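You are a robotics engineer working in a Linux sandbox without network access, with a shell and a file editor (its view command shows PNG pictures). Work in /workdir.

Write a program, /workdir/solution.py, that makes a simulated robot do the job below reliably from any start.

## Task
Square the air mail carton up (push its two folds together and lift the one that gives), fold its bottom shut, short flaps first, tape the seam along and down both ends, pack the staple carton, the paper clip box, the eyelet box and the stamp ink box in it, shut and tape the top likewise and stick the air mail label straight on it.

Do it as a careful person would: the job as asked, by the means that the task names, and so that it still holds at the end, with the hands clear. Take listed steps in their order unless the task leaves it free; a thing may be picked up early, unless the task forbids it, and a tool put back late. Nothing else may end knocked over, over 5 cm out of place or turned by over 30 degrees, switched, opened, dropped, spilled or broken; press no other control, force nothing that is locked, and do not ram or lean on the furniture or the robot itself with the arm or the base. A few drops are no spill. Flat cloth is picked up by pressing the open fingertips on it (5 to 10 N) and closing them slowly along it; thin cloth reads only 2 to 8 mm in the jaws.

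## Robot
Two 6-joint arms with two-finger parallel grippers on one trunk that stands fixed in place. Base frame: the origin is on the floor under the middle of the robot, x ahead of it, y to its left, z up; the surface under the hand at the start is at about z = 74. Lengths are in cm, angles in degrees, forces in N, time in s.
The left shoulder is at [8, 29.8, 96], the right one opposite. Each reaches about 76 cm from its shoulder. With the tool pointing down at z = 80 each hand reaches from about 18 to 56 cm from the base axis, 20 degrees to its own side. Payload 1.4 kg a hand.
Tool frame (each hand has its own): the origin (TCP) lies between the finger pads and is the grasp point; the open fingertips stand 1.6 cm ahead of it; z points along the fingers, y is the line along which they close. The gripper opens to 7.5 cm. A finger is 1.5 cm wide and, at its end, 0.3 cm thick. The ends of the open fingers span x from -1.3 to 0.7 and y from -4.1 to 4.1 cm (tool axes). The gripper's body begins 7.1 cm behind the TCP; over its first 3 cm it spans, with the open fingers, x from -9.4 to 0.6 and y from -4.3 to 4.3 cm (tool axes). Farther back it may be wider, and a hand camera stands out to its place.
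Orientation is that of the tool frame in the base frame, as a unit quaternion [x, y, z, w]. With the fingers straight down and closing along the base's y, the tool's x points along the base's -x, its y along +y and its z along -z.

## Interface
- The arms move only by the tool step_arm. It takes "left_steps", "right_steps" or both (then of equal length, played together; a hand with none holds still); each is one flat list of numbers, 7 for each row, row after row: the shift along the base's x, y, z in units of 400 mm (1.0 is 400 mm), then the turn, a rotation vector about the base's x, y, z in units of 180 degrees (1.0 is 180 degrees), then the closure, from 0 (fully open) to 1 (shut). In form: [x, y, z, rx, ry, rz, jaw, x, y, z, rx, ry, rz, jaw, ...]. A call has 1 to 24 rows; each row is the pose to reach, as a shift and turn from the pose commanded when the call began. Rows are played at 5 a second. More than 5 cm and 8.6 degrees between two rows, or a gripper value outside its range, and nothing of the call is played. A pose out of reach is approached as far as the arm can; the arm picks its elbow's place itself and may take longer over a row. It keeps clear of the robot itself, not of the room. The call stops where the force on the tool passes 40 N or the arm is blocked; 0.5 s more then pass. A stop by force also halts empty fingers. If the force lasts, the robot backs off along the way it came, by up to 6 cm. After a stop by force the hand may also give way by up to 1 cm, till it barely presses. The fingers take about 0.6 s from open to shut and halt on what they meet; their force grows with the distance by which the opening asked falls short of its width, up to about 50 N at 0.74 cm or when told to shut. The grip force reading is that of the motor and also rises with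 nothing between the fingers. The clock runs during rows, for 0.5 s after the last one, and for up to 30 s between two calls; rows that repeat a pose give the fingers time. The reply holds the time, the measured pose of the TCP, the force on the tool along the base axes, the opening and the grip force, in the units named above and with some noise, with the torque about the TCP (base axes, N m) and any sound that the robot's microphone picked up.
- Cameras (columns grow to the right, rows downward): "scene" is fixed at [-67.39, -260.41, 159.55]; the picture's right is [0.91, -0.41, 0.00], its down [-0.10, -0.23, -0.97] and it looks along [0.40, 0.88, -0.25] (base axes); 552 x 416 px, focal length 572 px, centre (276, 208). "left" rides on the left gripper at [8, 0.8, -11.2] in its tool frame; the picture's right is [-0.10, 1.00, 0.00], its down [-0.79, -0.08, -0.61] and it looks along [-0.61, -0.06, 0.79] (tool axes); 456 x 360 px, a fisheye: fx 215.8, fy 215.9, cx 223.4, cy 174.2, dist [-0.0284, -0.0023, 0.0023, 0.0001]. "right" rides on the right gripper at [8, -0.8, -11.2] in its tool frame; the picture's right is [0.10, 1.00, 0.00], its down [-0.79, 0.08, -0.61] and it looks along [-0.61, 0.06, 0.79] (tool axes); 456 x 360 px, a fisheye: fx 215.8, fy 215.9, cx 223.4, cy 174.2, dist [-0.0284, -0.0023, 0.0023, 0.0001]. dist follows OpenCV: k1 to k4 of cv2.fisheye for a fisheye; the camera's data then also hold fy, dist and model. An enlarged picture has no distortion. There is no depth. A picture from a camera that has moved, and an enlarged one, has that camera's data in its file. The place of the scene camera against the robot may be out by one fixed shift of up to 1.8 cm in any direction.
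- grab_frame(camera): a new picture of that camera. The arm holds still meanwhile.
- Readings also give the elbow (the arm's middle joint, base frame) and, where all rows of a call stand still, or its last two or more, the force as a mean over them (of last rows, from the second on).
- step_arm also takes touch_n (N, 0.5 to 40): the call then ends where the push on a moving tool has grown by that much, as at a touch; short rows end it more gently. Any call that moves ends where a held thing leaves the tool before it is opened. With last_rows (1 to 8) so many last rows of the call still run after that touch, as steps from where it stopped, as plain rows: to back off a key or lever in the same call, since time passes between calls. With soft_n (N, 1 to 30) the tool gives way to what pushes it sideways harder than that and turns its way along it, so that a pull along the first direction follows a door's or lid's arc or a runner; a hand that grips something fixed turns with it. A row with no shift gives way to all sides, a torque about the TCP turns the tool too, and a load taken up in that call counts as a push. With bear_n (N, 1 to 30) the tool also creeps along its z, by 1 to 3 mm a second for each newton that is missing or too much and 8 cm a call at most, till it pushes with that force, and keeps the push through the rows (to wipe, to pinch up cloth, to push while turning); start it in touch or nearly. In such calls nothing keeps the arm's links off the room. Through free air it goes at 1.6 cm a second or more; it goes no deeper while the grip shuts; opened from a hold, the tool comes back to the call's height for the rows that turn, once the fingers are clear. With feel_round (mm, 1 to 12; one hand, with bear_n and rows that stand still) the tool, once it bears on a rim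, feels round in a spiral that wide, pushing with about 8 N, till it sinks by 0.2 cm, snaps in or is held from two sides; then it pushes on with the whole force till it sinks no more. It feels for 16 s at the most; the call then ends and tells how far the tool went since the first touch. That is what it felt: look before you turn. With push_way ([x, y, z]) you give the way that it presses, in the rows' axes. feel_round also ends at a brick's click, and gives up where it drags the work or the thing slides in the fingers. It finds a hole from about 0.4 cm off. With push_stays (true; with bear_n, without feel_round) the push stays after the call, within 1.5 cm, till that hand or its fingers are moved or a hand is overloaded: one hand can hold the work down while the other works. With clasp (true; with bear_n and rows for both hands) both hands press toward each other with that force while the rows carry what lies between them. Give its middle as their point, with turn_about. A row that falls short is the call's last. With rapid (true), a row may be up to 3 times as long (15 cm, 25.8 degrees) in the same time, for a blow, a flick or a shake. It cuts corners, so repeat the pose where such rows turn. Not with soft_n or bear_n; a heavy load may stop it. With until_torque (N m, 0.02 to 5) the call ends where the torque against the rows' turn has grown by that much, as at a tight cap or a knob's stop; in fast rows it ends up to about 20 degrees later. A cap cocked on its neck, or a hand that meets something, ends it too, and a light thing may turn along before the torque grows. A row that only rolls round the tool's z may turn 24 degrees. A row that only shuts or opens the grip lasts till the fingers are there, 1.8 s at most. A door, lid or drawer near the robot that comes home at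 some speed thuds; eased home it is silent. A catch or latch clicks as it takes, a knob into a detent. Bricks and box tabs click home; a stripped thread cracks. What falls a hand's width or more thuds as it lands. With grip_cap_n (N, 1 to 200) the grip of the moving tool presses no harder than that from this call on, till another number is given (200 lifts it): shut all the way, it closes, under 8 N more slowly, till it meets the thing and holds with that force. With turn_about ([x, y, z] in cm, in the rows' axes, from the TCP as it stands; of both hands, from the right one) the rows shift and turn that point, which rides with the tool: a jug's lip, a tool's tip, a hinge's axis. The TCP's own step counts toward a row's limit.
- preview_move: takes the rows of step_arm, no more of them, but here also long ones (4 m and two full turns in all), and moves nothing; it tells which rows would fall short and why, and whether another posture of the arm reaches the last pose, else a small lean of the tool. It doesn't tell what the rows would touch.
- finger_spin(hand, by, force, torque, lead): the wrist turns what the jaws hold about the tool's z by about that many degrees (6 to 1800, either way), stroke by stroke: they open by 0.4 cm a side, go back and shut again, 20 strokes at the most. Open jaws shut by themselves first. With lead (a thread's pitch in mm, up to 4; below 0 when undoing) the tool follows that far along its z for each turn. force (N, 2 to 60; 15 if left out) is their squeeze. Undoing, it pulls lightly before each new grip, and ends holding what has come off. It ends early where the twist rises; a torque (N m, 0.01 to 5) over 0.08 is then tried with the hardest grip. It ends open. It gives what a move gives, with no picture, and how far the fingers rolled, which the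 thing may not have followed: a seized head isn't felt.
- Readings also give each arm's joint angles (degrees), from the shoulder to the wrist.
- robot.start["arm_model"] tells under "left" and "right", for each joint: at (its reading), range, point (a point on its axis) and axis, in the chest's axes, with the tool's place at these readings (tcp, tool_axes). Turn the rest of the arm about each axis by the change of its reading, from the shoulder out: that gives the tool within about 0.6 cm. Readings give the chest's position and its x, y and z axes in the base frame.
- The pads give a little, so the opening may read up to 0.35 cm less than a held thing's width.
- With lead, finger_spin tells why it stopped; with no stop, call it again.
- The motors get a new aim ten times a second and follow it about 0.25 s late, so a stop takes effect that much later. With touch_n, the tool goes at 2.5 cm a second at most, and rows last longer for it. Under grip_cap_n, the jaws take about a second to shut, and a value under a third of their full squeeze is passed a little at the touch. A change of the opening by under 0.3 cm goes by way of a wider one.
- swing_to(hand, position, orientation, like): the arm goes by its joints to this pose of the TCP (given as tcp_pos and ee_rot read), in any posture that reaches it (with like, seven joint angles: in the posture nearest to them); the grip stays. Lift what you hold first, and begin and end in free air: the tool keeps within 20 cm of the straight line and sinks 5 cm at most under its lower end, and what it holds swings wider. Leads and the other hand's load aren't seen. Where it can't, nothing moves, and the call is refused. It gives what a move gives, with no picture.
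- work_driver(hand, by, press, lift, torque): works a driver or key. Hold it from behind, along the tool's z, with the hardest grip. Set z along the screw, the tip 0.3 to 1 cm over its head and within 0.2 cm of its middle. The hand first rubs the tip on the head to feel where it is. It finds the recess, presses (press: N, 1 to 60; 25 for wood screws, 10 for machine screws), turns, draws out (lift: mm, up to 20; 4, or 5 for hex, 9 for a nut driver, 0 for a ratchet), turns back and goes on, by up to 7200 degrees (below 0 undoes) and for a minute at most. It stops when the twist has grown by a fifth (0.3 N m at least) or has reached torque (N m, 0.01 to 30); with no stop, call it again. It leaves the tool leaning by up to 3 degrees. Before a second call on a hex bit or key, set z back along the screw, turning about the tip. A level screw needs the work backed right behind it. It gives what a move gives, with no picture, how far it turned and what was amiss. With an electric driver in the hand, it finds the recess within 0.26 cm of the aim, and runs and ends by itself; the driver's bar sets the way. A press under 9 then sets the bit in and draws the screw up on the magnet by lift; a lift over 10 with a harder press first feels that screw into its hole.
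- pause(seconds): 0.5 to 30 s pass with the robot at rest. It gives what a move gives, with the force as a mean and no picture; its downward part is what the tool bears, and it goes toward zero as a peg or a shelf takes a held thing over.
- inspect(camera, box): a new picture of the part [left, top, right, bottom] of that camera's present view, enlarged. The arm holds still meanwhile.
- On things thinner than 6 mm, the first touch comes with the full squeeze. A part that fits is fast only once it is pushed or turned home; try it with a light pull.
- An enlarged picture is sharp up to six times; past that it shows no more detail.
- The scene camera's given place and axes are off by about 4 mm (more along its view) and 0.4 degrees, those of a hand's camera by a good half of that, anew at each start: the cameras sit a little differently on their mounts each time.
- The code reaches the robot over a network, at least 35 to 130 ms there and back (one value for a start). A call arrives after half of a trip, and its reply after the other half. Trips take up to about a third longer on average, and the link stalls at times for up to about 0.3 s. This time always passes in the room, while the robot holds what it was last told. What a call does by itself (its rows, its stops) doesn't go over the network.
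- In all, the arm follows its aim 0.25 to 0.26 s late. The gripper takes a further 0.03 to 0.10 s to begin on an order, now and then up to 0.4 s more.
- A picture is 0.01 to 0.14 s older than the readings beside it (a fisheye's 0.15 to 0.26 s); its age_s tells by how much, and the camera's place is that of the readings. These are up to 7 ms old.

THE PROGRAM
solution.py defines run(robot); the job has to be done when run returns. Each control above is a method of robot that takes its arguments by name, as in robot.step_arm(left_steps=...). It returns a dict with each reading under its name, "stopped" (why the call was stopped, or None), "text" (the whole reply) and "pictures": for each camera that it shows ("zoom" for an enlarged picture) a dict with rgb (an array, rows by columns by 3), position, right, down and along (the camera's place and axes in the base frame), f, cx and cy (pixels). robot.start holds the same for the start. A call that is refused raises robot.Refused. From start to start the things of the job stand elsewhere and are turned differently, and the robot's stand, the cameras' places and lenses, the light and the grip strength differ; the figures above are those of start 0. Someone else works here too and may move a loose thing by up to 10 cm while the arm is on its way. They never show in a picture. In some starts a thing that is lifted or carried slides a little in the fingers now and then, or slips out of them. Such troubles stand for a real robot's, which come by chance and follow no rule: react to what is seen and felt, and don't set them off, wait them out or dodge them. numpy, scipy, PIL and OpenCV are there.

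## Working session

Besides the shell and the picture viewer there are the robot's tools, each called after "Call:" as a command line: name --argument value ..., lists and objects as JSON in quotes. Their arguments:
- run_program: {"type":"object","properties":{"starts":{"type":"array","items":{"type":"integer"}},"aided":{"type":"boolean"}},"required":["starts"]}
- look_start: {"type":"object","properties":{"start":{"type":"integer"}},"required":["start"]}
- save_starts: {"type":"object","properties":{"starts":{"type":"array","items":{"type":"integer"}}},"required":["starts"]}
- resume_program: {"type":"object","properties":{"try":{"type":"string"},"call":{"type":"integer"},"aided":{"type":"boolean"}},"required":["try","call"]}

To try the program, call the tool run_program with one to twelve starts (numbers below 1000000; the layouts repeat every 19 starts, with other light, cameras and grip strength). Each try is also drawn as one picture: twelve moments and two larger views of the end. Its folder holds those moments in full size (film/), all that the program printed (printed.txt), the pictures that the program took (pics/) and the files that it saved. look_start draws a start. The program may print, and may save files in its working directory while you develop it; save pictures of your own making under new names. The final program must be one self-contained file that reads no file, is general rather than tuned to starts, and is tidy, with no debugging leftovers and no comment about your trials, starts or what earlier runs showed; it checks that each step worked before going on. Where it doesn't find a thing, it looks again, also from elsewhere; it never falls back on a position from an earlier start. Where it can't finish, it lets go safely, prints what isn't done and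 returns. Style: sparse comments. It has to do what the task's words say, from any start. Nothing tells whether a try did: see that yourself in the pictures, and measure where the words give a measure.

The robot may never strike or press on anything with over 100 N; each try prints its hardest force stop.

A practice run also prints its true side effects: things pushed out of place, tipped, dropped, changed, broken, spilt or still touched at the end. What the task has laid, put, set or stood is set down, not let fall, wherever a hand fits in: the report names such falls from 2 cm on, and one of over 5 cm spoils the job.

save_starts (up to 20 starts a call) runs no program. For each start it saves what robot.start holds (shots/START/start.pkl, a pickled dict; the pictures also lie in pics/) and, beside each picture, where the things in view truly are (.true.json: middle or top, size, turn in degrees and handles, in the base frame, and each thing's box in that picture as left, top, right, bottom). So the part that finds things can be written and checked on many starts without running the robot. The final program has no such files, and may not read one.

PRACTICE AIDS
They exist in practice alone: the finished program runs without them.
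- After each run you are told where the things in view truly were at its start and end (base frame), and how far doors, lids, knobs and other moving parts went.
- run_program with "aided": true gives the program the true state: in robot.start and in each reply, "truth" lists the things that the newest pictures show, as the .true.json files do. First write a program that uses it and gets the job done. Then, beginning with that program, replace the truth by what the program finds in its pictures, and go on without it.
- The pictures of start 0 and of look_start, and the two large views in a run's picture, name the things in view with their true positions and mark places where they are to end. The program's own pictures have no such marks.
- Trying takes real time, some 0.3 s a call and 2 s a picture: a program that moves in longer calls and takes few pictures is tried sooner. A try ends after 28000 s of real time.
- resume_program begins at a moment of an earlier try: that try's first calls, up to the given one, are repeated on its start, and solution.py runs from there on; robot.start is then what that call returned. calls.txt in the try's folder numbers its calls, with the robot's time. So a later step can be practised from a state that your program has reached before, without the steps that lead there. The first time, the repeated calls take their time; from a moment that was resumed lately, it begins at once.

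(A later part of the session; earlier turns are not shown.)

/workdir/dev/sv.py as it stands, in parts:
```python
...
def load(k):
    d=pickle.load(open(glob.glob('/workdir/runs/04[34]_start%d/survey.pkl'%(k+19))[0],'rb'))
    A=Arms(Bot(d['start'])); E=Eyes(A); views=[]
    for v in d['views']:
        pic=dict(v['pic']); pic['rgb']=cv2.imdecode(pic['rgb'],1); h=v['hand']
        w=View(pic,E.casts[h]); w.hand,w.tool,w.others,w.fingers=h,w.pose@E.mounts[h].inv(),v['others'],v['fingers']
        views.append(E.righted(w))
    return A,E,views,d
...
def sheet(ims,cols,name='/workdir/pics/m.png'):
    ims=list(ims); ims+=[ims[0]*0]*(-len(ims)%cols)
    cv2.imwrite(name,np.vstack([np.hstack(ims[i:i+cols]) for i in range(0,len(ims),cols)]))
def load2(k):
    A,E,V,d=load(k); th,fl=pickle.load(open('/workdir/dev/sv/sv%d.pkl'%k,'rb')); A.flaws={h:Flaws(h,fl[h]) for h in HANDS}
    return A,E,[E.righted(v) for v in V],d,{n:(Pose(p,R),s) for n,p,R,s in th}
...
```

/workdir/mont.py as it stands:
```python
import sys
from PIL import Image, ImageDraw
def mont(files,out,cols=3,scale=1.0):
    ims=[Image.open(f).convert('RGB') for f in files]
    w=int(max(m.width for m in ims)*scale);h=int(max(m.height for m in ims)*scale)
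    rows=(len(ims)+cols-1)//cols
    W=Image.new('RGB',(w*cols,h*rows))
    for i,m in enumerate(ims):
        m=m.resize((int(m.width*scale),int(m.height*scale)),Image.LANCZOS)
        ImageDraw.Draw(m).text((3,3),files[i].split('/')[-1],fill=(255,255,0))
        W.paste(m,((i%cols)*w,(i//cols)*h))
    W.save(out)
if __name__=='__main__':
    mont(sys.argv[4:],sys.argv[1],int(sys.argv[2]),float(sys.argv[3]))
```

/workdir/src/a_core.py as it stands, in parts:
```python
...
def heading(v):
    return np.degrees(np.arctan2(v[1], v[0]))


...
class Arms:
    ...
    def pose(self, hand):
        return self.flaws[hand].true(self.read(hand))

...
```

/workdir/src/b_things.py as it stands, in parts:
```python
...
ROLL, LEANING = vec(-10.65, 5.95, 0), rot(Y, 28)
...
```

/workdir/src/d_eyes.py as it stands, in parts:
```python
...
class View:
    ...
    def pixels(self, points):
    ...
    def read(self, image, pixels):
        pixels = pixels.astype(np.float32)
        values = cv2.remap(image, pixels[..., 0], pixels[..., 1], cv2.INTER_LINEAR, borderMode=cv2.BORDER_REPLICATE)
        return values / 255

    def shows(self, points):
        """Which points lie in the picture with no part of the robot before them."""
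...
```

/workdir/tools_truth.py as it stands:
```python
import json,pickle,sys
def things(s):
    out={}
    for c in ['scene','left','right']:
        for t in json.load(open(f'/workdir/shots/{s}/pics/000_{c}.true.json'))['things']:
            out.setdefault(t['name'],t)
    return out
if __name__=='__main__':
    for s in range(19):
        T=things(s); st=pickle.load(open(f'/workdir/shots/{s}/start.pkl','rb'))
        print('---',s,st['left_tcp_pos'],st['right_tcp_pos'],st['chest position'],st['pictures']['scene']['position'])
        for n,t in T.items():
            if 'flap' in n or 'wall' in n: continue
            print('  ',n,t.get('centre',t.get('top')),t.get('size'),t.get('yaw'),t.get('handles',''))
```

View /workdir/start0/pics/000_scene.png

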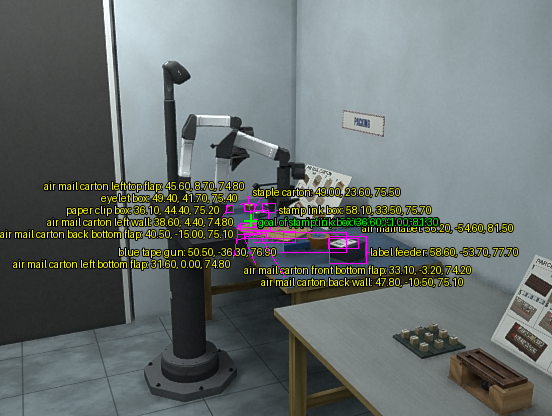

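```bash
cd /workdir; sed -n '60,200p' runs/045_start54/log.txt | cut -c1-210; ls runs/045_start54 | tr '\n' ' '; grep -h "CHECKPOINT" runs/045_start*/log.txt | tr '\n' ';'
```

```text
[69] ~draw_near:19 | l (29.6 31.6 99.6) e(-0.0 -0.0 0.0) F(0 -0 1) w0.0  
[70] SEE stamp ink box (60.2 20.2 74.0) hd 89 UNSURE 0.69/11 0.69/11 0.36/5 0.47/8 ERR(0.3 -0.2 -0.0)(-0.0 -0.0 -1.7)
[71] ~draw_near:19 | l (28.4 36.1 100.4) e(-0.1 0.1 -0.0) F(-2 -0 -2) w0.0  
[72] SEE stamp ink box (59.4 21.2 74.0) hd 92  0.70/23 ERR(-0.5 0.8 -0.0)(-0.0 -0.0 0.5)
[73] ~take_box:3 | l (59.3 21.2 82.0) e(-0.1 -0.0 0.1) F(-3 2 0) w6.2  
[74] SEE stamp ink box (59.8 20.6 74.0) hd 90  0.87/48 ERR(-0.1 0.2 -0.0)(-0.0 -0.0 -0.7)
[75] take_up:4 | l (59.5 20.8 74.8) e(-0.3 0.2 -0.1) F(-1 1 0) w6.2  
[76] take_up:4 | l (59.7 20.8 74.7) e(-0.1 0.2 -0.2) F(-1 0 0) w3.4  
[78] take_up:8 | l (60.0 20.6 81.8) e(0.2 -0.0 -0.1) F(-2 1 -1) w3.4  
[79] ~set_down:3 | l (32.0 31.0 82.0) e(-0.0 0.0 0.1) F(1 0 0) w3.4  
[80] set_down:6 | l (32.0 31.1 74.9) e(0.0 0.1 -0.0) F(-1 -0 -0) w3.4  
[81] let_go:3 | l (32.0 31.1 74.8) e(-0.0 0.1 -0.1) F(-1 -1 -0) w3.4  
[82] let_go:4 | l (31.9 31.1 74.8) e(-0.1 0.1 -0.1) F(-1 -0 0) w6.2  
[83] set_down:10 | l (32.1 31.0 81.6) e(0.1 0.1 -0.3) F(0 -0 -1) w6.2  
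[84] SEE stamp ink box (31.4 31.1 74.0) hd 2  0.84/47 ERR(-0.6 0.3 -0.0)(-0.0 0.0 0.2)
CHECKPOINT 2 call 84 t=134 cpu=7
==== 2 square the carton up
[85] ~slide_flat:21 | l (39.0 8.1 80.8) e(0.0 0.0 0.1) F(-1 0 0) w0.0 | r (40.6 -12.6 80.6) e(-0.4 0.2 -0.1) F(0 -1 0) w0.0  
[87] SEE carton (38.7 4.6 81.4) hd 100  0.95/232 shape(2 0 0 0 0 0 0 0 0) ERR(-0.2 0.1 0.0)(0.0 -0.0 -0.0)(0 0 0 0 0 0 0 0 0)
[88] slide_flat:23 | l (39.0 8.2 75.2) e(-0.0 -0.1 0.5) F(0 1 9) w0.0 | r (40.7 -12.7 75.4) e(-0.3 0.0 0.7) F(-1 -0 11) w0.0  
[89] slide_flat:24 | l (43.2 8.5 75.3) e(0.2 0.1 0.6) F(-4 2 7) w0.0 | r (41.4 -12.3 75.4) e(0.3 0.1 0.7) F(2 -2 9) w0.0  
[90] slide_flat:26 | l (43.1 8.4 81.4) e(0.1 -0.1 -0.3) F(-0 0 -0) w0.0 | r (41.2 -12.5 81.5) e(0.2 -0.1 -0.2) F(-1 -1 -0) w0.0  
[92] SEE carton (42.0 4.9 81.4) hd 92  0.99/239 shape(2 0 0 0 0 0 0 0 0) ERR(-0.3 0.3 0.0)(0.0 -0.0 0.1)(0 -0 0 0 0 0 0 0 0)
[93] ~open_flat:3 | l (41.7 17.8 82.1) e(0.2 0.2 0.1) F(-1 0 -0) w0.0 | r (42.9 -22.1 82.1) e(-0.1 -0.1 0.1) F(-1 -1 1) w0.6  
[95] SEE carton (42.1 4.5 81.4) hd 92  0.89/172 shape(2 0 0 0 0 0 0 0 0) ERR(-0.1 -0.1 0.0)(0.0 0.0 -0.1)(0 -0 0 0 0 0 0 0 0)
[96] open_flat:15 | l (41.5 18.1 74.1) e(-0.2 0.7 0.1) F(-1 3 9) w0.0 | r (42.9 -22.8 74.2) e(-0.1 -0.5 0.1) F(-1 -0 7) w0.6  
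   [97] STOP stopped in row 5 (left hand): the force on the tool passed its limit at 40 N (the readings are from after the stop); the commanded pose is now the mea
[97] open_flat:17 | l (41.7 17.2 74.6) e(0.0 0.0 0.0) F(-1 0 0) w0.0 | r (42.8 -21.9 74.6) e(0.0 0.0 0.0) F(-2 1 1) w0.6  
[98] open_flat:18 | l (41.4 15.8 74.3) e(-0.3 -1.3 -0.3) F(-1 1 2) w0.0 | r (42.8 -20.3 74.5) e(-0.3 1.5 -0.2) r(3 1 0) F(-2 0 1) w0.6  
[99] open_flat:19 | l (41.3 15.7 74.2) e(-0.3 -0.2 -0.1) F(0 10 10) w0.0 | r (42.9 -19.8 74.6) e(-0.1 0.5 0.1) r(3 1 -0) F(1 -10 1) w0.6  
[100] open_flat:34 | l (41.3 15.7 74.2) e(-0.3 -0.0 -0.0) F(-1 11 10) w0.0 | r (42.8 -16.6 83.0) e(-0.0 0.5 0.6) r(3 1 -0) F(0 -12 5) w0.6  lw=40
[101] open_flat:43 | l (41.4 15.8 74.2) e(-0.3 0.1 -0.0) F(0 6 8) w0.0 | r (42.8 -13.8 85.5) e(-0.2 1.2 1.3) r(5 1 -0) F(0 -6 5) w1.9  lw=59
[102] open_flat:44 | l (41.4 15.8 74.2) e(-0.3 0.1 0.0) F(1 6 7) w0.0 | r (42.7 -4.3 87.4) e(0.1 0.7 -0.9) F(-3 -1 7) w2.0  lw=102
[103] open_flat:46 | l (40.9 28.6 83.8) e(-0.4 -0.1 -0.6) F(2 0 -1) w0.0  lw=101
[104] open_flat:47 | r (42.7 4.8 83.7) e(0.4 -0.2 -0.4) F(-2 -4 10) w2.0  lw=135
[106] open_flat:49 | r (43.0 -8.9 87.6) e(0.2 -0.2 -0.2) F(1 0 -0) w1.9  lw=89
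[107] open_flat:50 | r (43.1 -11.6 90.6) e(0.2 -0.3 -0.2) F(-1 0 -1) w1.9  lw=89
[108] ~square_up:8 | l (29.7 31.9 99.3) e(0.0 0.2 -0.2) F(1 1 1) w0.0 | r (29.8 -31.8 99.4) e(0.2 -0.2 -0.1) F(1 -0 1) w0.0  lw=89
[110] SEE carton (42.5 6.5 81.4) hd 92  0.93/156 shape(89 1 -1 -0 -0 -1 0 -1 -1) ERR(-0.2 -0.1 0.0)(-0.1 -0.0 0.1)(0 1 -1 -0 -0 -1 0 -1 -1)
CHECKPOINT 3 call 110 t=177 cpu=8
==== 3 turn its bottom up
[111] ~turn_over:12 | l (42.3 21.6 86.1) e(-0.3 0.2 -0.5) F(0 0 -0) w7.5 | r (44.0 -9.0 86.4) e(0.4 -0.3 -0.2) F(1 0 1) w7.5  lw=89
[112] turn_over:13 | l (41.9 17.8 83.2) e(-0.7 -0.0 -0.3) F(-0 7 2) w7.5 | r (43.5 -5.1 83.9) e(0.0 -0.1 0.2) F(-1 -6 2) w7.5  lw=89
[113] turn_over:14 | l (44.2 13.5 86.6) e(0.1 0.0 0.5) F(-1 5 1) w7.5 | r (44.5 -9.6 86.0) e(0.3 -0.2 -0.1) F(-4 -6 2) w7.5  lw=91
[114] turn_over:15 | l (44.5 13.4 86.4) e(0.3 -0.0 1.4) F(-2 7 5) w7.5 | r (44.7 -9.6 85.8) e(0.4 -0.2 0.9) F(-2 -7 2) w7.5  lw=91
[115] turn_over:22 | l (44.4 17.3 88.0) e(-0.1 0.4 -0.8) F(2 0 -1) w7.5 | r (44.9 -13.2 88.2) e(0.4 -0.2 -0.6) F(1 0 -1) w7.5  lw=91
[116] ~turn_over:23 | l (29.3 32.0 99.1) e(-0.3 0.3 -0.4) F(0 -1 0) w0.0 | r (29.8 -32.2 99.3) e(0.2 -0.5 -0.3) F(-0 1 0) w0.0  lw=91
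[118] SEE carton (42.6 2.0 86.1) hd 89  0.93/144 shape(91 1 -2 -0 -2 1 -1 -0 -2) ERR(-0.1 0.1 -0.0)(0.0 0.0 0.2)(-0 1 -2 -0 -2 1 -1 -1 -2)
CHECKPOINT 4 call 118 t=198 cpu=9
FINISHED
calls.txt cp_1.pkl cp_2.pkl cp_3.pkl cp_4.pkl film film.png log.txt pics printed.txt solution.py v_028_gun.jpg v_028_gun.pkl v_038_gun.jpg v_038_gun.pkl v_041_paper.jpg v_041_paper.pkl v_051_paper.jpg v_051_paper.pkl v_053_staple.jpg v_053_staple.pkl v_063_staple.jpg v_063_staple.pkl v_065_stamp.jpg v_065_stamp.pkl v_070_stamp.jpg v_070_stamp.pkl v_072_stamp.jpg v_072_stamp.pkl v_074_stamp.jpg v_074_stamp.pkl v_084_stamp.jpg v_084_stamp.pkl v_087_carton.jpg v_087_carton.pkl v_092_carton.jpg v_092_carton.pkl v_095_carton.jpg v_095_carton.pkl v_110_carton.jpg v_110_carton.pkl v_118_carton.jpg v_118_carton.pkl CHECKPOINT 1 call 26 t=34 cpu=5;CHECKPOINT 2 call 63 t=100 cpu=7;CHECKPOINT 3 call 97 t=152 cpu=8;CHECKPOINT 4 call 105 t=174 cpu=9;CHECKPOINT 1 call 26 t=35 cpu=5;CHECKPOINT 1 call 26 t=33 cpu=5;CHECKPOINT 2 call 70 t=109 cpu=7;CHECKPOINT 3 call 106 t=165 cpu=9;CHECKPOINT 4 call 114 t=186 cpu=9;CHECKPOINT 1 call 26 t=33 cpu=5;CHECKPOINT 2 call 80 t=124 cpu=8;CHECKPOINT 3 call 138 t=195 cpu=10;CHECKPOINT 4 call 146 t=216 cpu=11;CHECKPOINT 1 call 26 t=34 cpu=5;CHECKPOINT 1 call 26 t=33 cpu=5;CHECKPOINT 2 call 70 t=108 cpu=7;CHECKPOINT 3 call 128 t=184 cpu=10;CHECKPOINT 4 call 136 t=204 cpu=10;CHECKPOINT 1 call 26 t=34 cpu=5;CHECKPOINT 2 call 84 t=134 cpu=7;CHECKPOINT 3 call 110 t=177 cpu=8;CHECKPOINT 4 call 118 t=198 cpu=9;CHECKPOINT 1 call 26 t=33 cpu=5;CHECKPOINT 2 call 89 t=141 cpu=8;CHECKPOINT 3 call 131 t=203 cpu=9;CHECKPOINT 4 call 139 t=223 cpu=10;
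```

```bash
cd /workdir; sed -n '48,66p' runs/045_start44/log.txt | cut -c1-210; cat dev/layouts.py | head -30; cat dev/sv.py
```

```text
[57] let_go:3 | l (46.7 35.0 75.0) e(-0.3 0.0 0.1) F(-1 -0 2) w4.7  
[58] let_go:4 | l (46.7 35.0 74.7) e(-0.3 0.0 -0.2) F(-0 -0 1) w7.3  
[59] set_down:10 | l (47.0 35.0 81.7) e(0.0 -0.0 -0.2) F(-1 1 -1) w7.3  
[60] SEE staple carton (46.9 35.0 74.0) hd -179  0.89/49 ERR(-0.1 0.3 0.0)(-0.0 -0.0 0.1)
[61] ~take_box:3 | l (60.3 36.4 82.2) e(0.0 0.0 0.3) F(-4 -0 0) w7.3  
[62] SEE paper clip box (60.3 36.4 74.0) hd 59  0.89/49 ERR(0.1 0.5 -0.0)(0.0 -0.0 -0.0)
   [63] STOP stopped in row 5 (left hand): the force on the tool passed its limit at 40 N (the readings are from after the stop); the commanded pose is now the mea
[63] take_up:4 | l (60.1 36.3 75.3) e(0.0 0.0 0.0) F(-1 -1 -0) w7.3  
[64] let_go:3 | l (60.1 36.3 75.3) e(-0.0 -0.0 0.1) F(0 0 -1) w7.3  
[65] let_go:4 | l (60.1 36.3 75.3) e(-0.0 -0.0 0.1) F(0 -0 -0) w7.3  
[66] take_up:13 | l (60.1 36.0 81.6) e(-0.2 -0.3 -0.3) F(-0 0 0) w7.3  
[67] ~seek_box:5 | l (29.7 31.6 99.6) e(0.1 -0.1 0.1) F(0 0 1) w0.0  
[69] ~take_box:3 | l (60.3 36.1 82.5) e(0.2 -0.0 0.5) F(-4 -1 -0) w7.5  
[70] SEE paper clip box (60.4 36.4 74.0) hd 59  0.89/49 ERR(0.2 0.5 -0.0)(0.0 -0.0 -0.0)
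[71] take_up:4 | l (60.1 36.2 75.3) e(-0.3 -0.2 0.4) F(1 0 4) w7.5  
[72] take_up:4 | l (60.4 36.3 75.3) e(-0.0 -0.1 0.3) F(1 -0 1) w5.5  
[74] take_up:8 | l (60.6 36.3 81.7) e(0.2 -0.1 -0.2) F(0 -1 -1) w5.4  
[75] ~set_down:3 | l (39.1 42.9 82.1) e(0.1 -0.1 0.2) F(2 1 -2) w5.4  
[76] set_down:6 | l (39.2 43.0 75.2) e(0.2 0.0 0.2) F(-1 -0 2) w5.3  
import sys; sys.path.insert(0,'/workdir'); sys.path.insert(0,'/workdir/src')
from a_core import *
from tools_truth import things
import pickle
ims=[]
for s in range(19):
    T=things(s); k=3
    st=pickle.load(open(f'shots/{s}/start.pkl','rb')); c=st['pictures']['scene']
    xs,ys=np.meshgrid(np.linspace(90,0,90*k),np.linspace(70,-70,140*k),indexing='ij')
    d=np.stack([xs,ys,74+0*xs],-1)-c['position']; z=d@c['along']
    im=cv2.remap(c['rgb'][:,:,::-1].copy(),(c['cx']+c['f']*(d@c['right'])/z).astype('f4'),(c['cy']+c['f']*(d@c['down'])/z).astype('f4'),1)
    im=cv2.convertScaleAbs(im,alpha=1.3)
    px=lambda p:(int((70-p[1])*k),int((90-p[0])*k))
    def rect(c,sz,yaw,col):
        P=[vec(*c[:2],0)+a*sz[0]/2*flat(yaw)+b*sz[1]/2*flat(yaw+90) for a,b in((1,1),(1,-1),(-1,-1),(-1,1))]
        cv2.polylines(im,[np.array([px(p) for p in P])],True,col,1,cv2.LINE_AA)
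    for n,t in T.items():
        if 'size' in t and 'centre' in t: rect(t['centre'],t['size'],t['yaw'],(0,255,255) if 'gun' in n else (255,255,255))
    t=T.get('air mail carton inside')
    if t:
        y=t['yaw']; f=vec(*t['top'])+4.5*flat(y+90); rect(f+7*flat(y),(35,24),y,(0,0,255)); cv2.circle(im,px(f+24.5*flat(y)),4,(0,0,255),-1)
    for x in (20,40,60): cv2.line(im,px((x,70)),px((x,66)),(255,255,255)); cv2.circle(im,px((x,0)),2,(0,255,0),-1)
    for y in(-30,30): cv2.circle(im,px((6,y)),4,(0,255,0),-1)
    cv2.putText(im,str(s),(5,20),0,.7,(0,255,255),2); ims.append(im)
ims.append(0*ims[0])
cv2.imwrite('pics/layouts.png',np.vstack([np.hstack(ims[i:i+4]) for i in range(0,20,4)]))
import sys,glob,pickle,time
for f in sorted(glob.glob('/workdir/src/[a-y]*.py')): exec(compile(open(f).read(),f,'exec'))
np.set_printoptions(precision=2,suppress=True,linewidth=220)
def true_things(T):
    out={}
    t=T['inside']; y=t['yaw']
    R=np.column_stack([flat(y+180),Z,flat(y+90)])
    out['carton']=CARTON.at(Pose(vec(*t['top'][:2],74.38+7)+4.5*flat(y+90),R),[T['left wall']['now']]+[0]*8)
    t=T['blue tape gun']; R=rot(Z,t['yaw']); out['gun']=GUN.at(Pose(vec(*t['centre'])+R@vec(14.25,-5.3,0),R))
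    t=T['air mail label']; out['label']=LABEL.at(Pose(t['centre'],rot(Z,t['yaw']+90)))
    for n in BOXES:
        if n in T: t=T[n]; out[n]=small_box(n).at(Pose((*t['centre'][:2],74),rot(Z,t['yaw'])))
    return out
class Bot:
    def __init__(s,start): s.start=start
def load(k):
    d=pickle.load(open(glob.glob('/workdir/runs/04[34]_start%d/survey.pkl'%(k+19))[0],'rb'))
    A=Arms(Bot(d['start'])); E=Eyes(A); views=[]
    for v in d['views']:
        pic=dict(v['pic']); pic['rgb']=cv2.imdecode(pic['rgb'],1); h=v['hand']
        w=View(pic,E.casts[h]); w.hand,w.tool,w.others,w.fingers=h,w.pose@E.mounts[h].inv(),v['others'],v['fingers']
        views.append(E.righted(w))
    return A,E,views,d
def draw(v,things,reach=4,k=2):
    im=cv2.resize(v.rgb.astype(np.uint8)[:,:,::-1],None,fx=k,fy=k,interpolation=cv2.INTER_CUBIC)
    for t in things:
        w,l,P,o=v.outline(t.colours,t.boxes(),4)
        if not len(w): continue
        e=v.edges(t.colours[w],P,o,reach)
        for p,x in zip(v.pixels(P),e): cv2.circle(im,tuple(int(a) for a in ((p+.5)*k-.5)*16),16,(0,255,0) if abs(x)<1.2 else (255,0,255) if np.isnan(x) else (0,0,255) if x>99 else (0,255,255),-1,cv2.LINE_AA,4)
    return im
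def sheet(ims,cols,name='/workdir/pics/m.png'):
    ims=list(ims); ims+=[ims[0]*0]*(-len(ims)%cols)
    cv2.imwrite(name,np.vstack([np.hstack(ims[i:i+cols]) for i in range(0,len(ims),cols)]))
def load2(k):
    A,E,V,d=load(k); th,fl=pickle.load(open('/workdir/dev/sv/sv%d.pkl'%k,'rb')); A.flaws={h:Flaws(h,fl[h]) for h in HANDS}
    return A,E,[E.righted(v) for v in V],d,{n:(Pose(p,R),s) for n,p,R,s in th}
PAL={"table":(120,80,40),"card":(90,150,200),"orange":(0,120,255),"yellow":(0,255,255),"green":(0,200,0),"purple":(200,0,150),"red":(0,0,255),"blue":(255,0,0),"white":(255,255,255),"black":(30,30,30)}
def classes(v):
    im=np.full(v.rgb.shape,128,np.uint8)
    for n,c in PAL.items(): im[v.masks[n]>0]=c
    return im
def crop(im,v,p,r=60,k=1):
    u=(v.pixels(np.array(p,float))*k).astype(int); im=np.pad(im,((2000,2000),(2000,2000),(0,0))) if False else cv2.copyMakeBorder(im,r*k,r*k,r*k,r*k,0)
    u=np.clip(u,0,np.array(im.shape[1::-1])-2*r*k); return im[u[1]:u[1]+2*r*k,u[0]:u[0]+2*r*k]
```

View /workdir/pics/layouts.png

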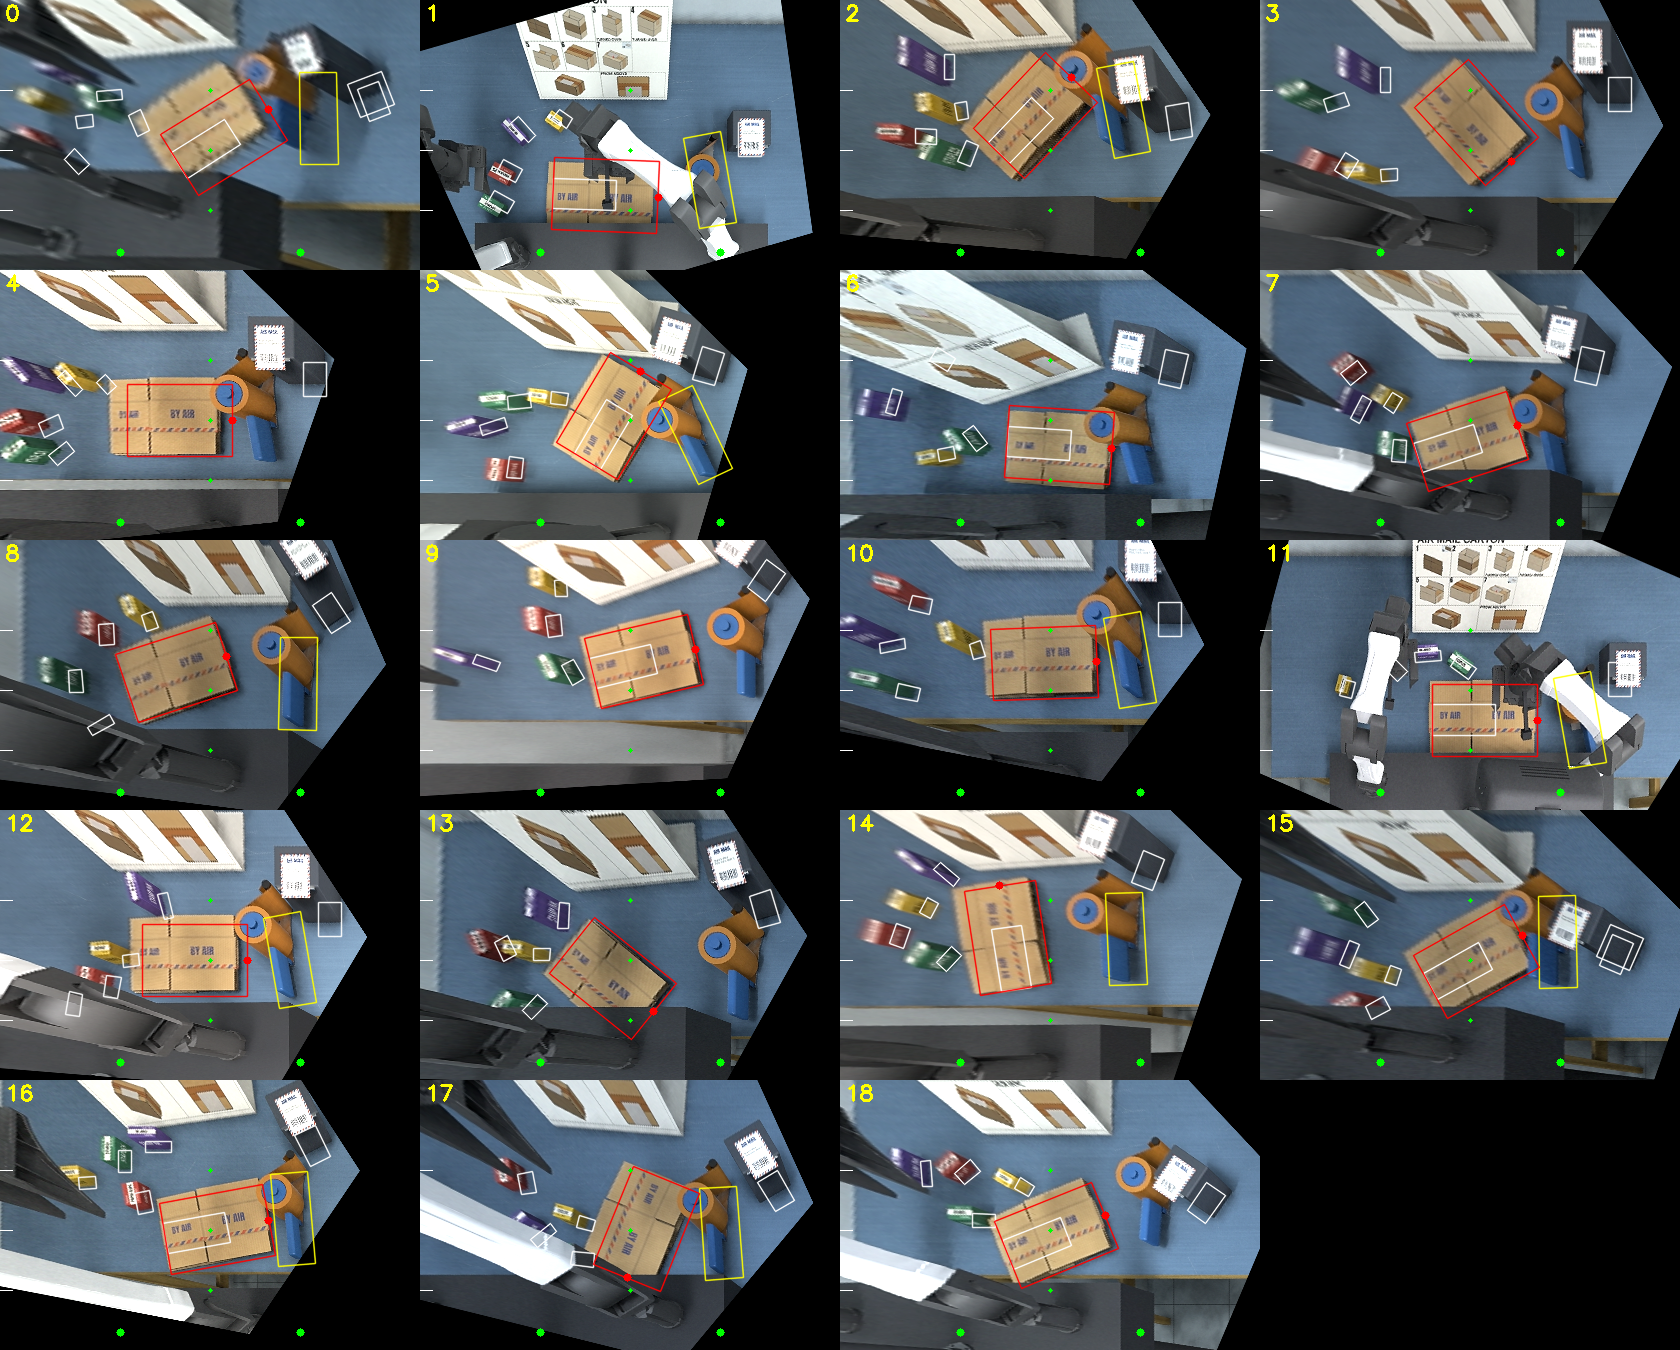

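```bash
cd /workdir; cat > /tmp/p.py <<'E'
exec(open('/workdir/dev/sv.py').read())
ims=[]
for k in (6,1,5):
    A,E,V,d,F=load2(k); P=F['poster'][0]
    ys,zs=np.meshgrid(np.linspace(22,-22,700),np.linspace(31,0,490))
    pts=P@(np.stack([0*ys,ys,zs],-1)@LEANING.T)
    best=max(V,key=lambda v:v.shows(pts[::20,::20].reshape(-1,3)).mean()/np.linalg.norm(v.pose.p-pts[350,350]))
    px=best.pixels(pts).astype('f4')
    ims.append(cv2.remap(best.rgb.astype(np.uint8)[:,:,::-1].copy(),px[...,0],px[...,1],cv2.INTER_CUBIC))
sheet(ims[:2],2)
E
python3 /tmp/p.py; ls runs/00[1-9]*/*.png | head -30; cat shots/0/pics/000_scene.true.json | python3 -c "
import json,sys
d=json.load(sys.stdin)
for t in (d if isinstance(d,list) else d['things']): print({k:v for k,v in t.items() if k!='box'})" | cut -c1-330 | grep -v "flap\|wall"
```

```text
runs/002_start4/film.png
runs/003_start4/film.png
runs/004_start23/film.png
runs/004_start4/film.png
runs/004_start4/s_002_top.png
runs/004_start4/s_003_topz.png
runs/004_start4/s_005_head.png
runs/004_start4/s_006_headz.png
runs/004_start4/s_008_mid.png
runs/004_start4/s_009_midz.png
runs/004_start4/s_011_fromright.png
runs/004_start4/s_012_fromrightz.png
runs/004_start4/s_015_fromleft.png
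runs/004_start4/s_016_fromleftz.png
runs/005_start23/film.png
runs/005_start23/s_007_down.png
runs/005_start23/s_010_touch.png
runs/005_start23/s_012_a10.png
runs/005_start23/s_014_a25.png
runs/005_start23/s_016_a50.png
runs/005_start23/s_018_a90.png
runs/005_start23/s_021_rel0.png
runs/005_start23/s_024_rel3.png
runs/005_start23/s_027_rel6.png
runs/005_start4/film.png
runs/005_start42/film.png
runs/005_start42/s_002_g0_0.png
runs/005_start42/s_004_g0_-45.png
runs/005_start42/s_006_g0_-90.png
runs/005_start42/s_008_g1_0.png
{'name': 'air mail carton', 'centre': [40.4, 1.4, 74.2], 'size': [21.0, 10.1, 0.4], 'yaw': -58.0, 'tilt': 0, 'foot_top_z': [74.0, 74.3]}
{'name': 'staple carton', 'centre': [49.0, 23.6, 75.5], 'size': [7.5, 4.5, 3.0], 'yaw': -156.0, 'tilt': 0, 'foot_top_z': [74.0, 77.0]}
{'name': 'air mail carton inside', 'top': [36.6, -1.0, 81.3], 'size': [19.8, 12.8], 'yaw': -58.0}
{'name': 'paper clip box', 'centre': [36.1, 44.4, 75.2], 'size': [7.0, 5.0, 2.4], 'yaw': -136.0, 'tilt': 0, 'foot_top_z': [74.0, 76.4]}
{'name': 'eyelet box', 'centre': [49.4, 41.7, 75.4], 'size': [5.5, 4.0, 2.8], 'yaw': 97.0, 'tilt': 0, 'foot_top_z': [74.0, 76.8]}
{'name': 'stamp ink box', 'centre': [58.1, 33.5, 75.7], 'size': [8.5, 3.4, 3.4], 'yaw': -85.0, 'tilt': 0, 'foot_top_z': [74.0, 77.4]}
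{'name': 'air mail label', 'centre': [56.2, -54.6, 81.5], 'size': [7.6, 11.4, 0.0], 'yaw': -69.0, 'tilt': 0, 'foot_top_z': [81.4, 81.6]}
{'name': 'blue tape gun', 'centre': [50.5, -36.3, 76.9], 'size': [30.7, 12.5, 5.8], 'yaw': 1.0, 'tilt': 0, 'foot_top_z': [74.0, 79.8], 'handles': [[41.1, -38.1, 76.9]]}
{'name': 'label feeder', 'centre': [58.6, -53.7, 77.7], 'size': [12.0, 11.8, 7.5], 'yaw': -69.0, 'tilt': 0, 'foot_top_z': [74.0, 81.5]}
```

View /workdir/pics/m.png

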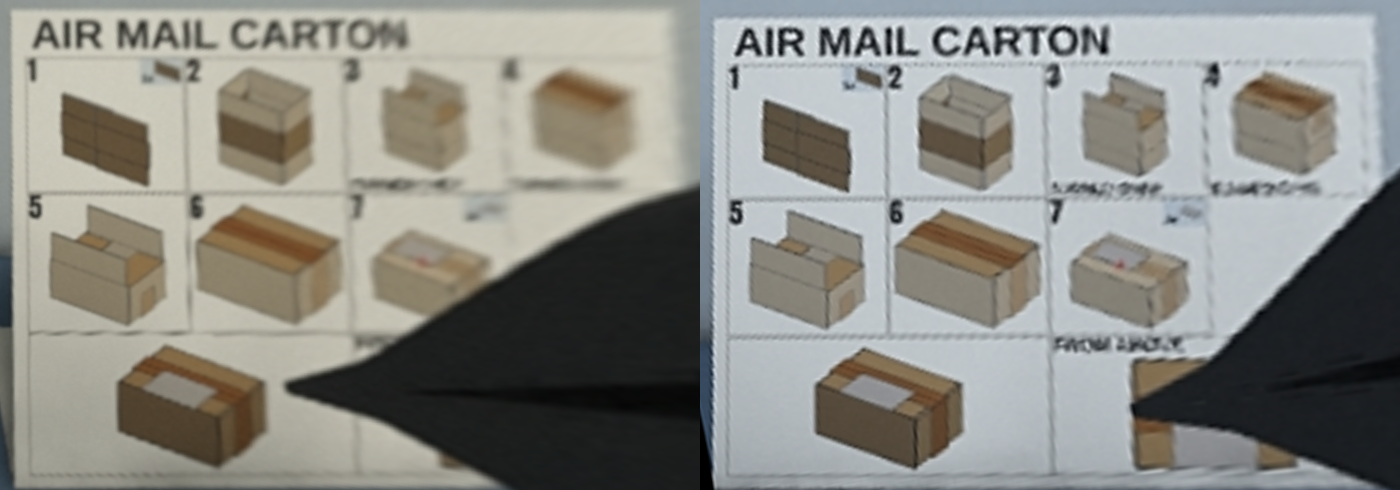

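```bash
cd /workdir; for d in runs/045_* runs/040_* runs/041_* runs/035_*; do echo $d $(stat -c %y $d/solution.py | cut -c12-19) $(ls -t --time-style=+%T -l $d | awk 'NR>1{print $6}' | sed -n '1p;$p' | tr '\n' ' ') $(tail -1 $d/calls.txt | cut -c1-60); done; ls -l --time-style=+%T runs/045_start54 | awk '{print $6,$7}' | sort | awk 'NR%4==1' | tr '\n' ' '; cat runs/040_start42/printed.txt | head -20; sed -n 1,60p runs/040_start42/log.txt | cut -c1-200
```

```text
runs/045_start38 09:53:53 09:59:15 00:00:00 105 174.0 s grab_frame
runs/045_start39 09:53:53 09:56:57 00:00:00 62 91.0 s grab_frame
runs/045_start40 09:54:33 10:00:10 00:00:00 114 185.8 s grab_frame
runs/045_start44 09:54:40 10:00:45 00:00:00 146 216.4 s grab_frame
runs/045_start47 09:53:54 10:00:18 00:00:00 138 229.2 s grab_frame
runs/045_start52 09:54:39 10:00:51 00:00:00 136 204.2 s grab_frame
runs/045_start54 09:53:54 09:59:52 00:00:00 118 198.3 s grab_frame
runs/045_start55 09:54:37 10:01:04 00:00:00 139 223.5 s grab_frame
runs/040_start42 08:35:29 08:41:32 00:00:00 342 694.8 s grab_frame
runs/041_start42 08:42:50 08:49:58 00:00:00 365 723.4 s grab_frame
runs/035_start42 08:07:25 08:12:59 00:00:00 264 539.6 s inspect
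  09:53:54 solution.py 09:55:50 v_038_gun.jpg 09:56:22 v_051_paper.jpg 09:56:50 v_063_staple.jpg 09:57:11 v_070_stamp.jpg 09:57:21 v_074_stamp.jpg 09:57:49 v_084_stamp.pkl 09:58:06 v_092_carton.pkl 09:59:01 v_110_carton.jpg 09:59:29 pics [[30, 48], [39, 53], [43, 60], [38, 67], [33, 61], [32, 55], [34, 40]]
[267] herd | l (42.6 13.2 80.9) e(-0.1 -0.1 0.0) F(2 7 -1) w7.4 | r (38.5 -7.3 81.2) e(-0.1 1.2 0.0) F(-3 -8 -0) w0.0  bt=52 ft=53 lw=87
[268] herded | l (32.1 9.1 81.7) e(1.0 -0.6 0.7) F(-6 6 -0) w7.5 | r (49.5 -3.8 81.0) e(-0.7 -0.5 -0.1) F(3 -8 2) w0.0  bt=52 ft=53 lw=87
[42.18  3.51 79.24] 137.22 goal [41.    3.   81.13] 146.0
CHECKPOINT herded call 270 t=553
[273] touch | l (36.8 8.3 86.8) e(-0.6 0.3 -0.1) F(1 -1 8) w7.4  bt=76 ft=66 lw=87
[274] half | l (36.6 8.5 85.7) e(-0.8 0.5 -0.2) F(0 -1 11) w5.0  ft=88 lw=87
[275] shut | l (36.5 8.4 85.5) e(-0.9 0.4 0.4) r(1 3 1) F(-4 2 19) w3.2  lw=87
[279] gripped | r (33.4 -43.6 74.4) e(-0.0 0.4 -0.2) F(-0 -0 1) w2.2  lw=87
[280] gripped | r (33.4 -43.6 74.4) e(-0.0 0.4 -0.2) F(-0 0 2) w2.2  lw=87
L [42.08  3.63 84.34] 137.32
[49, 33, 46, 44, 22]
[284] over | l (36.5 8.3 85.5) e(-0.9 0.4 0.4) r(1 3 1) F(-3 2 18) w3.2 | r (55.2 -5.8 108.8) e(-0.6 0.1 -0.2) F(-0 -1 -4) w2.2  lw=87
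gun off [-0.71  0.56 -0.16] [ 2.15  2.29 -3.1 ]
   [287 step_arm] heard: rip
[287] wall | l (36.5 8.3 85.5) e(-0.9 0.4 0.4) r(1 3 0) F(-3 3 19) w3.2 | r (54.6 -4.4 99.2) e(-0.3 0.5 -0.9) F(6 -4 -5) w2.2  lw=87
   [289 step_arm] heard: rip
[289] above | l (36.5 8.3 85.5) e(-0.9 0.4 0.4) r(1 3 0) F(-3 2 17) w3.2 | r (51.6 -1.5 107.5) e(0.0 0.3 -0.3) F(2 0 -4) w2.2  lw=87
   [290 step_arm] heard: rip, rip, rip
[290] top | l (36.5 8.3 85.5) e(-0.9 0.4 0.4) r(1 3 0) F(-3 3 17) w3.2 | r (45.2 4.5 105.7) e(0.3 0.1 -0.3) F(1 0 2) w2.2  lw=87
[292] off | l (37.1 8.1 89.5) e(-0.3 0.1 -0.6) F(0 -0 -0) w3.2 | r (45.2 4.6 105.7) e(0.3 0.1 -0.3) F(1 0 3) w2.2  lw=87
[294] pinned | l (41.8 12.2 84.5) e(0.3 0.3 -0.4) F(1 -0 9) w0.0 | r (45.1 4.6 105.7) e(0.3 0.1 -0.3) F(1 0 2) w2.2  lw=87
   [295 step_arm] heard: rip, rip, rip
[295] end | l (41.8 12.2 84.5) e(0.3 0.3 -0.4) F(1 -0 9) w0.0 | r (35.3 13.2 105.7) e(0.1 -0.2 -0.2) F(-0 -2 1) w2.2  lw=87
   [297 step_arm] the left upper arm leant on something, up to 12 N
[297] round | l (41.9 12.1 84.5) e(0.4 0.2 -0.4) F(-0 -3 6) w0.0 | r (29.3 19.3 103.4) e(2.8 -2.1 4.1) r(10 1 -10) F(-2 -7 1) w2.3  lw=87
   [298 step_arm] the left upper arm leant on something, up to 12 N
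   [298 step_arm] heard: snap, rip
[298] down | l (41.9 12.0 84.5) e(0.4 0.2 -0.4) F(0 -1 7) w0.0 | r (26.9 21.3 94.0) e(0.6 -0.2 -0.1) F(-3 3 -2) w2.2  lw=87
CHECKPOINT down call 299 t=614
[300] th39 | r (27.3 20.9 94.4) e(-0.1 0.3 -0.5) r(-3 -2 -1) F(-3 5 -3) w2.2  lw=87
[301] th35 | r (28.1 20.4 95.7) e(-0.2 0.7 0.1) r(-2 -3 -1) F(-4 4 -4) w2.2  lw=87
[302] th31 | r (28.7 19.7 96.8) e(-0.4 0.8 0.6) r(-1 -3 0) F(-4 5 -2) w2.2  lw=87
[303] th31 | r (28.8 19.5 97.2) e(-0.3 0.6 0.1) r(-2 -3 0) F(-4 4 -4) w2.2  lw=87
   [304 step_arm] heard: snap
[304] th29 | r (29.6 19.0 98.1) e(-0.1 0.5 -0.0) F(-2 3 -4) w2.2  lw=87
   [305 step_arm] the left upper arm leant on something, up to 5 N
[305] away | l (41.9 12.0 84.5) e(0.4 0.2 -0.4) F(0 0 7) w0.0 | r (39.6 9.7 111.1) e(-0.1 0.6 -0.2) F(1 1 -5) w2.2  lw=87
[[35, 47], [35, 57], [37, 63], [42, 68], [42, 66], [39, 60], [33, 55]]
[317] herd | l (34.3 11.5 81.7) e(0.5 0.1 0.7) F(-5 7 -1) w7.5 | r (49.3 -3.6 79.6) e(-1.4 0.3 -1.6) r(-0 4 2) F(6 -5 -0) w0.0  lw=87
[318] herded | l (43.7 15.0 81.3) e(0.6 -0.1 0.4) F(0 6 -2) w7.5 | r (39.2 -5.6 79.7) e(-1.7 1.3 -1.4) r(2 4 5) F(-2 -6 -0) w0.0  lw=87
[41.57  4.45 79.22] 82.03 goal [42.    4.   81.13] 85.0
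CHECKPOINT taped call 320 t=658
[325] gripped | r (31.5 -46.0 74.3) e(0.3 0.2 -0.3) F(-0 0 1) w2.2  lw=87
[326] gripped | r (31.5 -46.0 74.3) e(0.3 0.2 -0.3) F(-0 -0 2) w2.2  lw=87
CHECKPOINT gunback call 333 t=678
margins 12.76 5.67 20.64 [ 38.61  33.54 144.32 -67.36 102.41 -94.6 ]
[336] at | r (48.3 -35.9 81.4) e(-0.3 0.6 -0.1) F(-1 -0 2) w3.0  lw=87
[337] pinch | r (48.7 -36.0 82.8) e(0.1 0.6 1.2) r(-2 -3 -1) F(-3 1 4) w0.0  lw=87
[18, 14, 18, 22]
{'name': 'air mail label', 'centre': [44.6, 2.6, 90.6], 'size': [7.6, 11.4, 0.0], 'yaw': -13.0, 'tilt': 36, 'foot_top_z': [86.9, 94.2]} [44.43  3.99 84.92]
CHECKPOINT hang call 342 t=694
```

```bash
cd /workdir; sed -n '60,75p' runs/045_start44/calls.txt | cut -c1-200; ls runs/045_start44/film runs/045_start44/pics | head -40 | tr '\n' ' '; python3 mont.py pics/m.png 2 1.0 runs/045_start44/v_062_paper.jpg runs/045_start44/v_070_paper.jpg; cat > /tmp/p.py <<'E'
exec(open('/workdir/dev/sv.py').read())
for k in range(19):
    A,E,V,d,F=load2(k); G=F['gun'][0]; S=F['label'][0]; P=F['poster'][0]
    print(k,'gun end',G@(-29.5,3.15,0),'yaw %.0f'%heading(G.R[:,0]),'label',S.p[:2],'%.0f'%heading(S.R[:,0]),'poster',P.p[:2],'%.0f'%heading(P.R[:,0]))
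E
python3 /tmp/p.py
```

```text
60 94.0 s grab_frame
61 96.4 s step_arm
62 96.4 s grab_frame
63 98.2 s step_arm
64 99.0 s step_arm
65 99.8 s step_arm
66 100.8 s step_arm
67 105.8 s step_arm
68 105.9 s grab_frame
69 109.3 s step_arm
70 109.4 s grab_frame
71 111.1 s step_arm
72 113.3 s step_arm
73 114.4 s pause
74 115.8 s step_arm
75 118.5 s step_arm
runs/045_start44/film: 00_0s.png 01_15s.png 02_43s.png 03_54s.png 04_75s.png 05_86s.png 06_106s.png 07_121s.png 08_146s.png 09_164s.png 10_195s.png 11_216s.png  runs/045_start44/pics: 000_left.json 000_left.png 000_right.json 000_right.png 000_scene.json 000_scene.png 002_left.json 002_left.png 003_right.json 003_right.png 005_left.json 005_left.png 006_right.json 006_right.png 009_left.json 009_left.png 010_right.json 010_right.png 012_left.json 012_left.png 013_right.json 013_right.png 017_left.json 017_left.png 018_right.json 0 gun end [ 35.23 -38.45  76.9 ] yaw 0 label [ 56.08 -54.75] 21 poster [68.03  6.23] 7
1 gun end [ 15.01 -31.14  76.9 ] yaw 10 label [ 43.18 -40.25] 1 poster [58.47  7.03] -0
2 gun end [ 38.66 -29.39  76.9 ] yaw 11 label [ 49.19 -43.42] 8 poster [75.82 10.22] 3
3 gun end [ 29.75 -41.11  76.9 ] yaw 9 label [ 57.91 -50.33] -1 poster [73.69 -3.23] -1
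4 gun end [ 25.02 -26.38  76.9 ] yaw 10 label [ 53.32 -35.31] 1 poster [68.31 12.16] 0
5 gun end [ 22.03 -30.44  76.9 ] yaw 26 label [ 57.66 -26.44] -16 poster [63.56  6.15] -5
6 gun end [ 19.69 -36.31  76.9 ] yaw 15 label [ 56.63 -41.23] -11 poster [53.26  2.32] 17
7 gun end [ 19.64 -32.69  76.9 ] yaw 11 label [ 57.86 -40.27] -12 poster [59.34 -9.51] -2
8 gun end [ 26.44 -30.84  76.9 ] yaw -2 label [ 65.15 -40.69] 35 poster [68.62 -4.67] -0
9 gun end [ 36.83 -42.75  76.9 ] yaw 0 label [ 76.15 -45.59] -35 poster [75.23 -9.91] 20
10 gun end [ 35.27 -31.29  76.9 ] yaw 10 label [ 63.53 -40.15] -1 poster [78.5   7.32] 0
11 gun end [ 14.86 -41.46  76.9 ] yaw 10 label [ 43.01 -50.51] 0 poster [58.62 -3.37] -0
12 gun end [ 25.03 -31.13  76.9 ] yaw 10 label [ 53.26 -40.22] 0 poster [68.53  7.14] -0
13 gun end [ 19.49 -42.03  76.9 ] yaw -1 label [ 56.76 -45.21] 17 poster [66.35 -2.57] 5
14 gun end [ 31.83 -27.97  76.9 ] yaw 3 label [ 69.45 -32.74] -20 poster [71.46  3.59] 3
15 gun end [ 30.68 -31.23  76.9 ] yaw 0 label [ 41.7  -49.01] -23 poster [63.22  0.31] 1
16 gun end [ 28.49 -30.91  76.9 ] yaw 5 label [ 67.81 -34.32] 27 poster [75.05  5.64] 8
17 gun end [ 23.72 -33.56  76.9 ] yaw 3 label [ 52.75 -49.44] 30 poster [72.01  0.98] -5
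18 gun end [ 33.29 -38.47  76.9 ] yaw -5 label [ 48.76 -52.45] -34 poster [71.75 -0.8 ] -1
```

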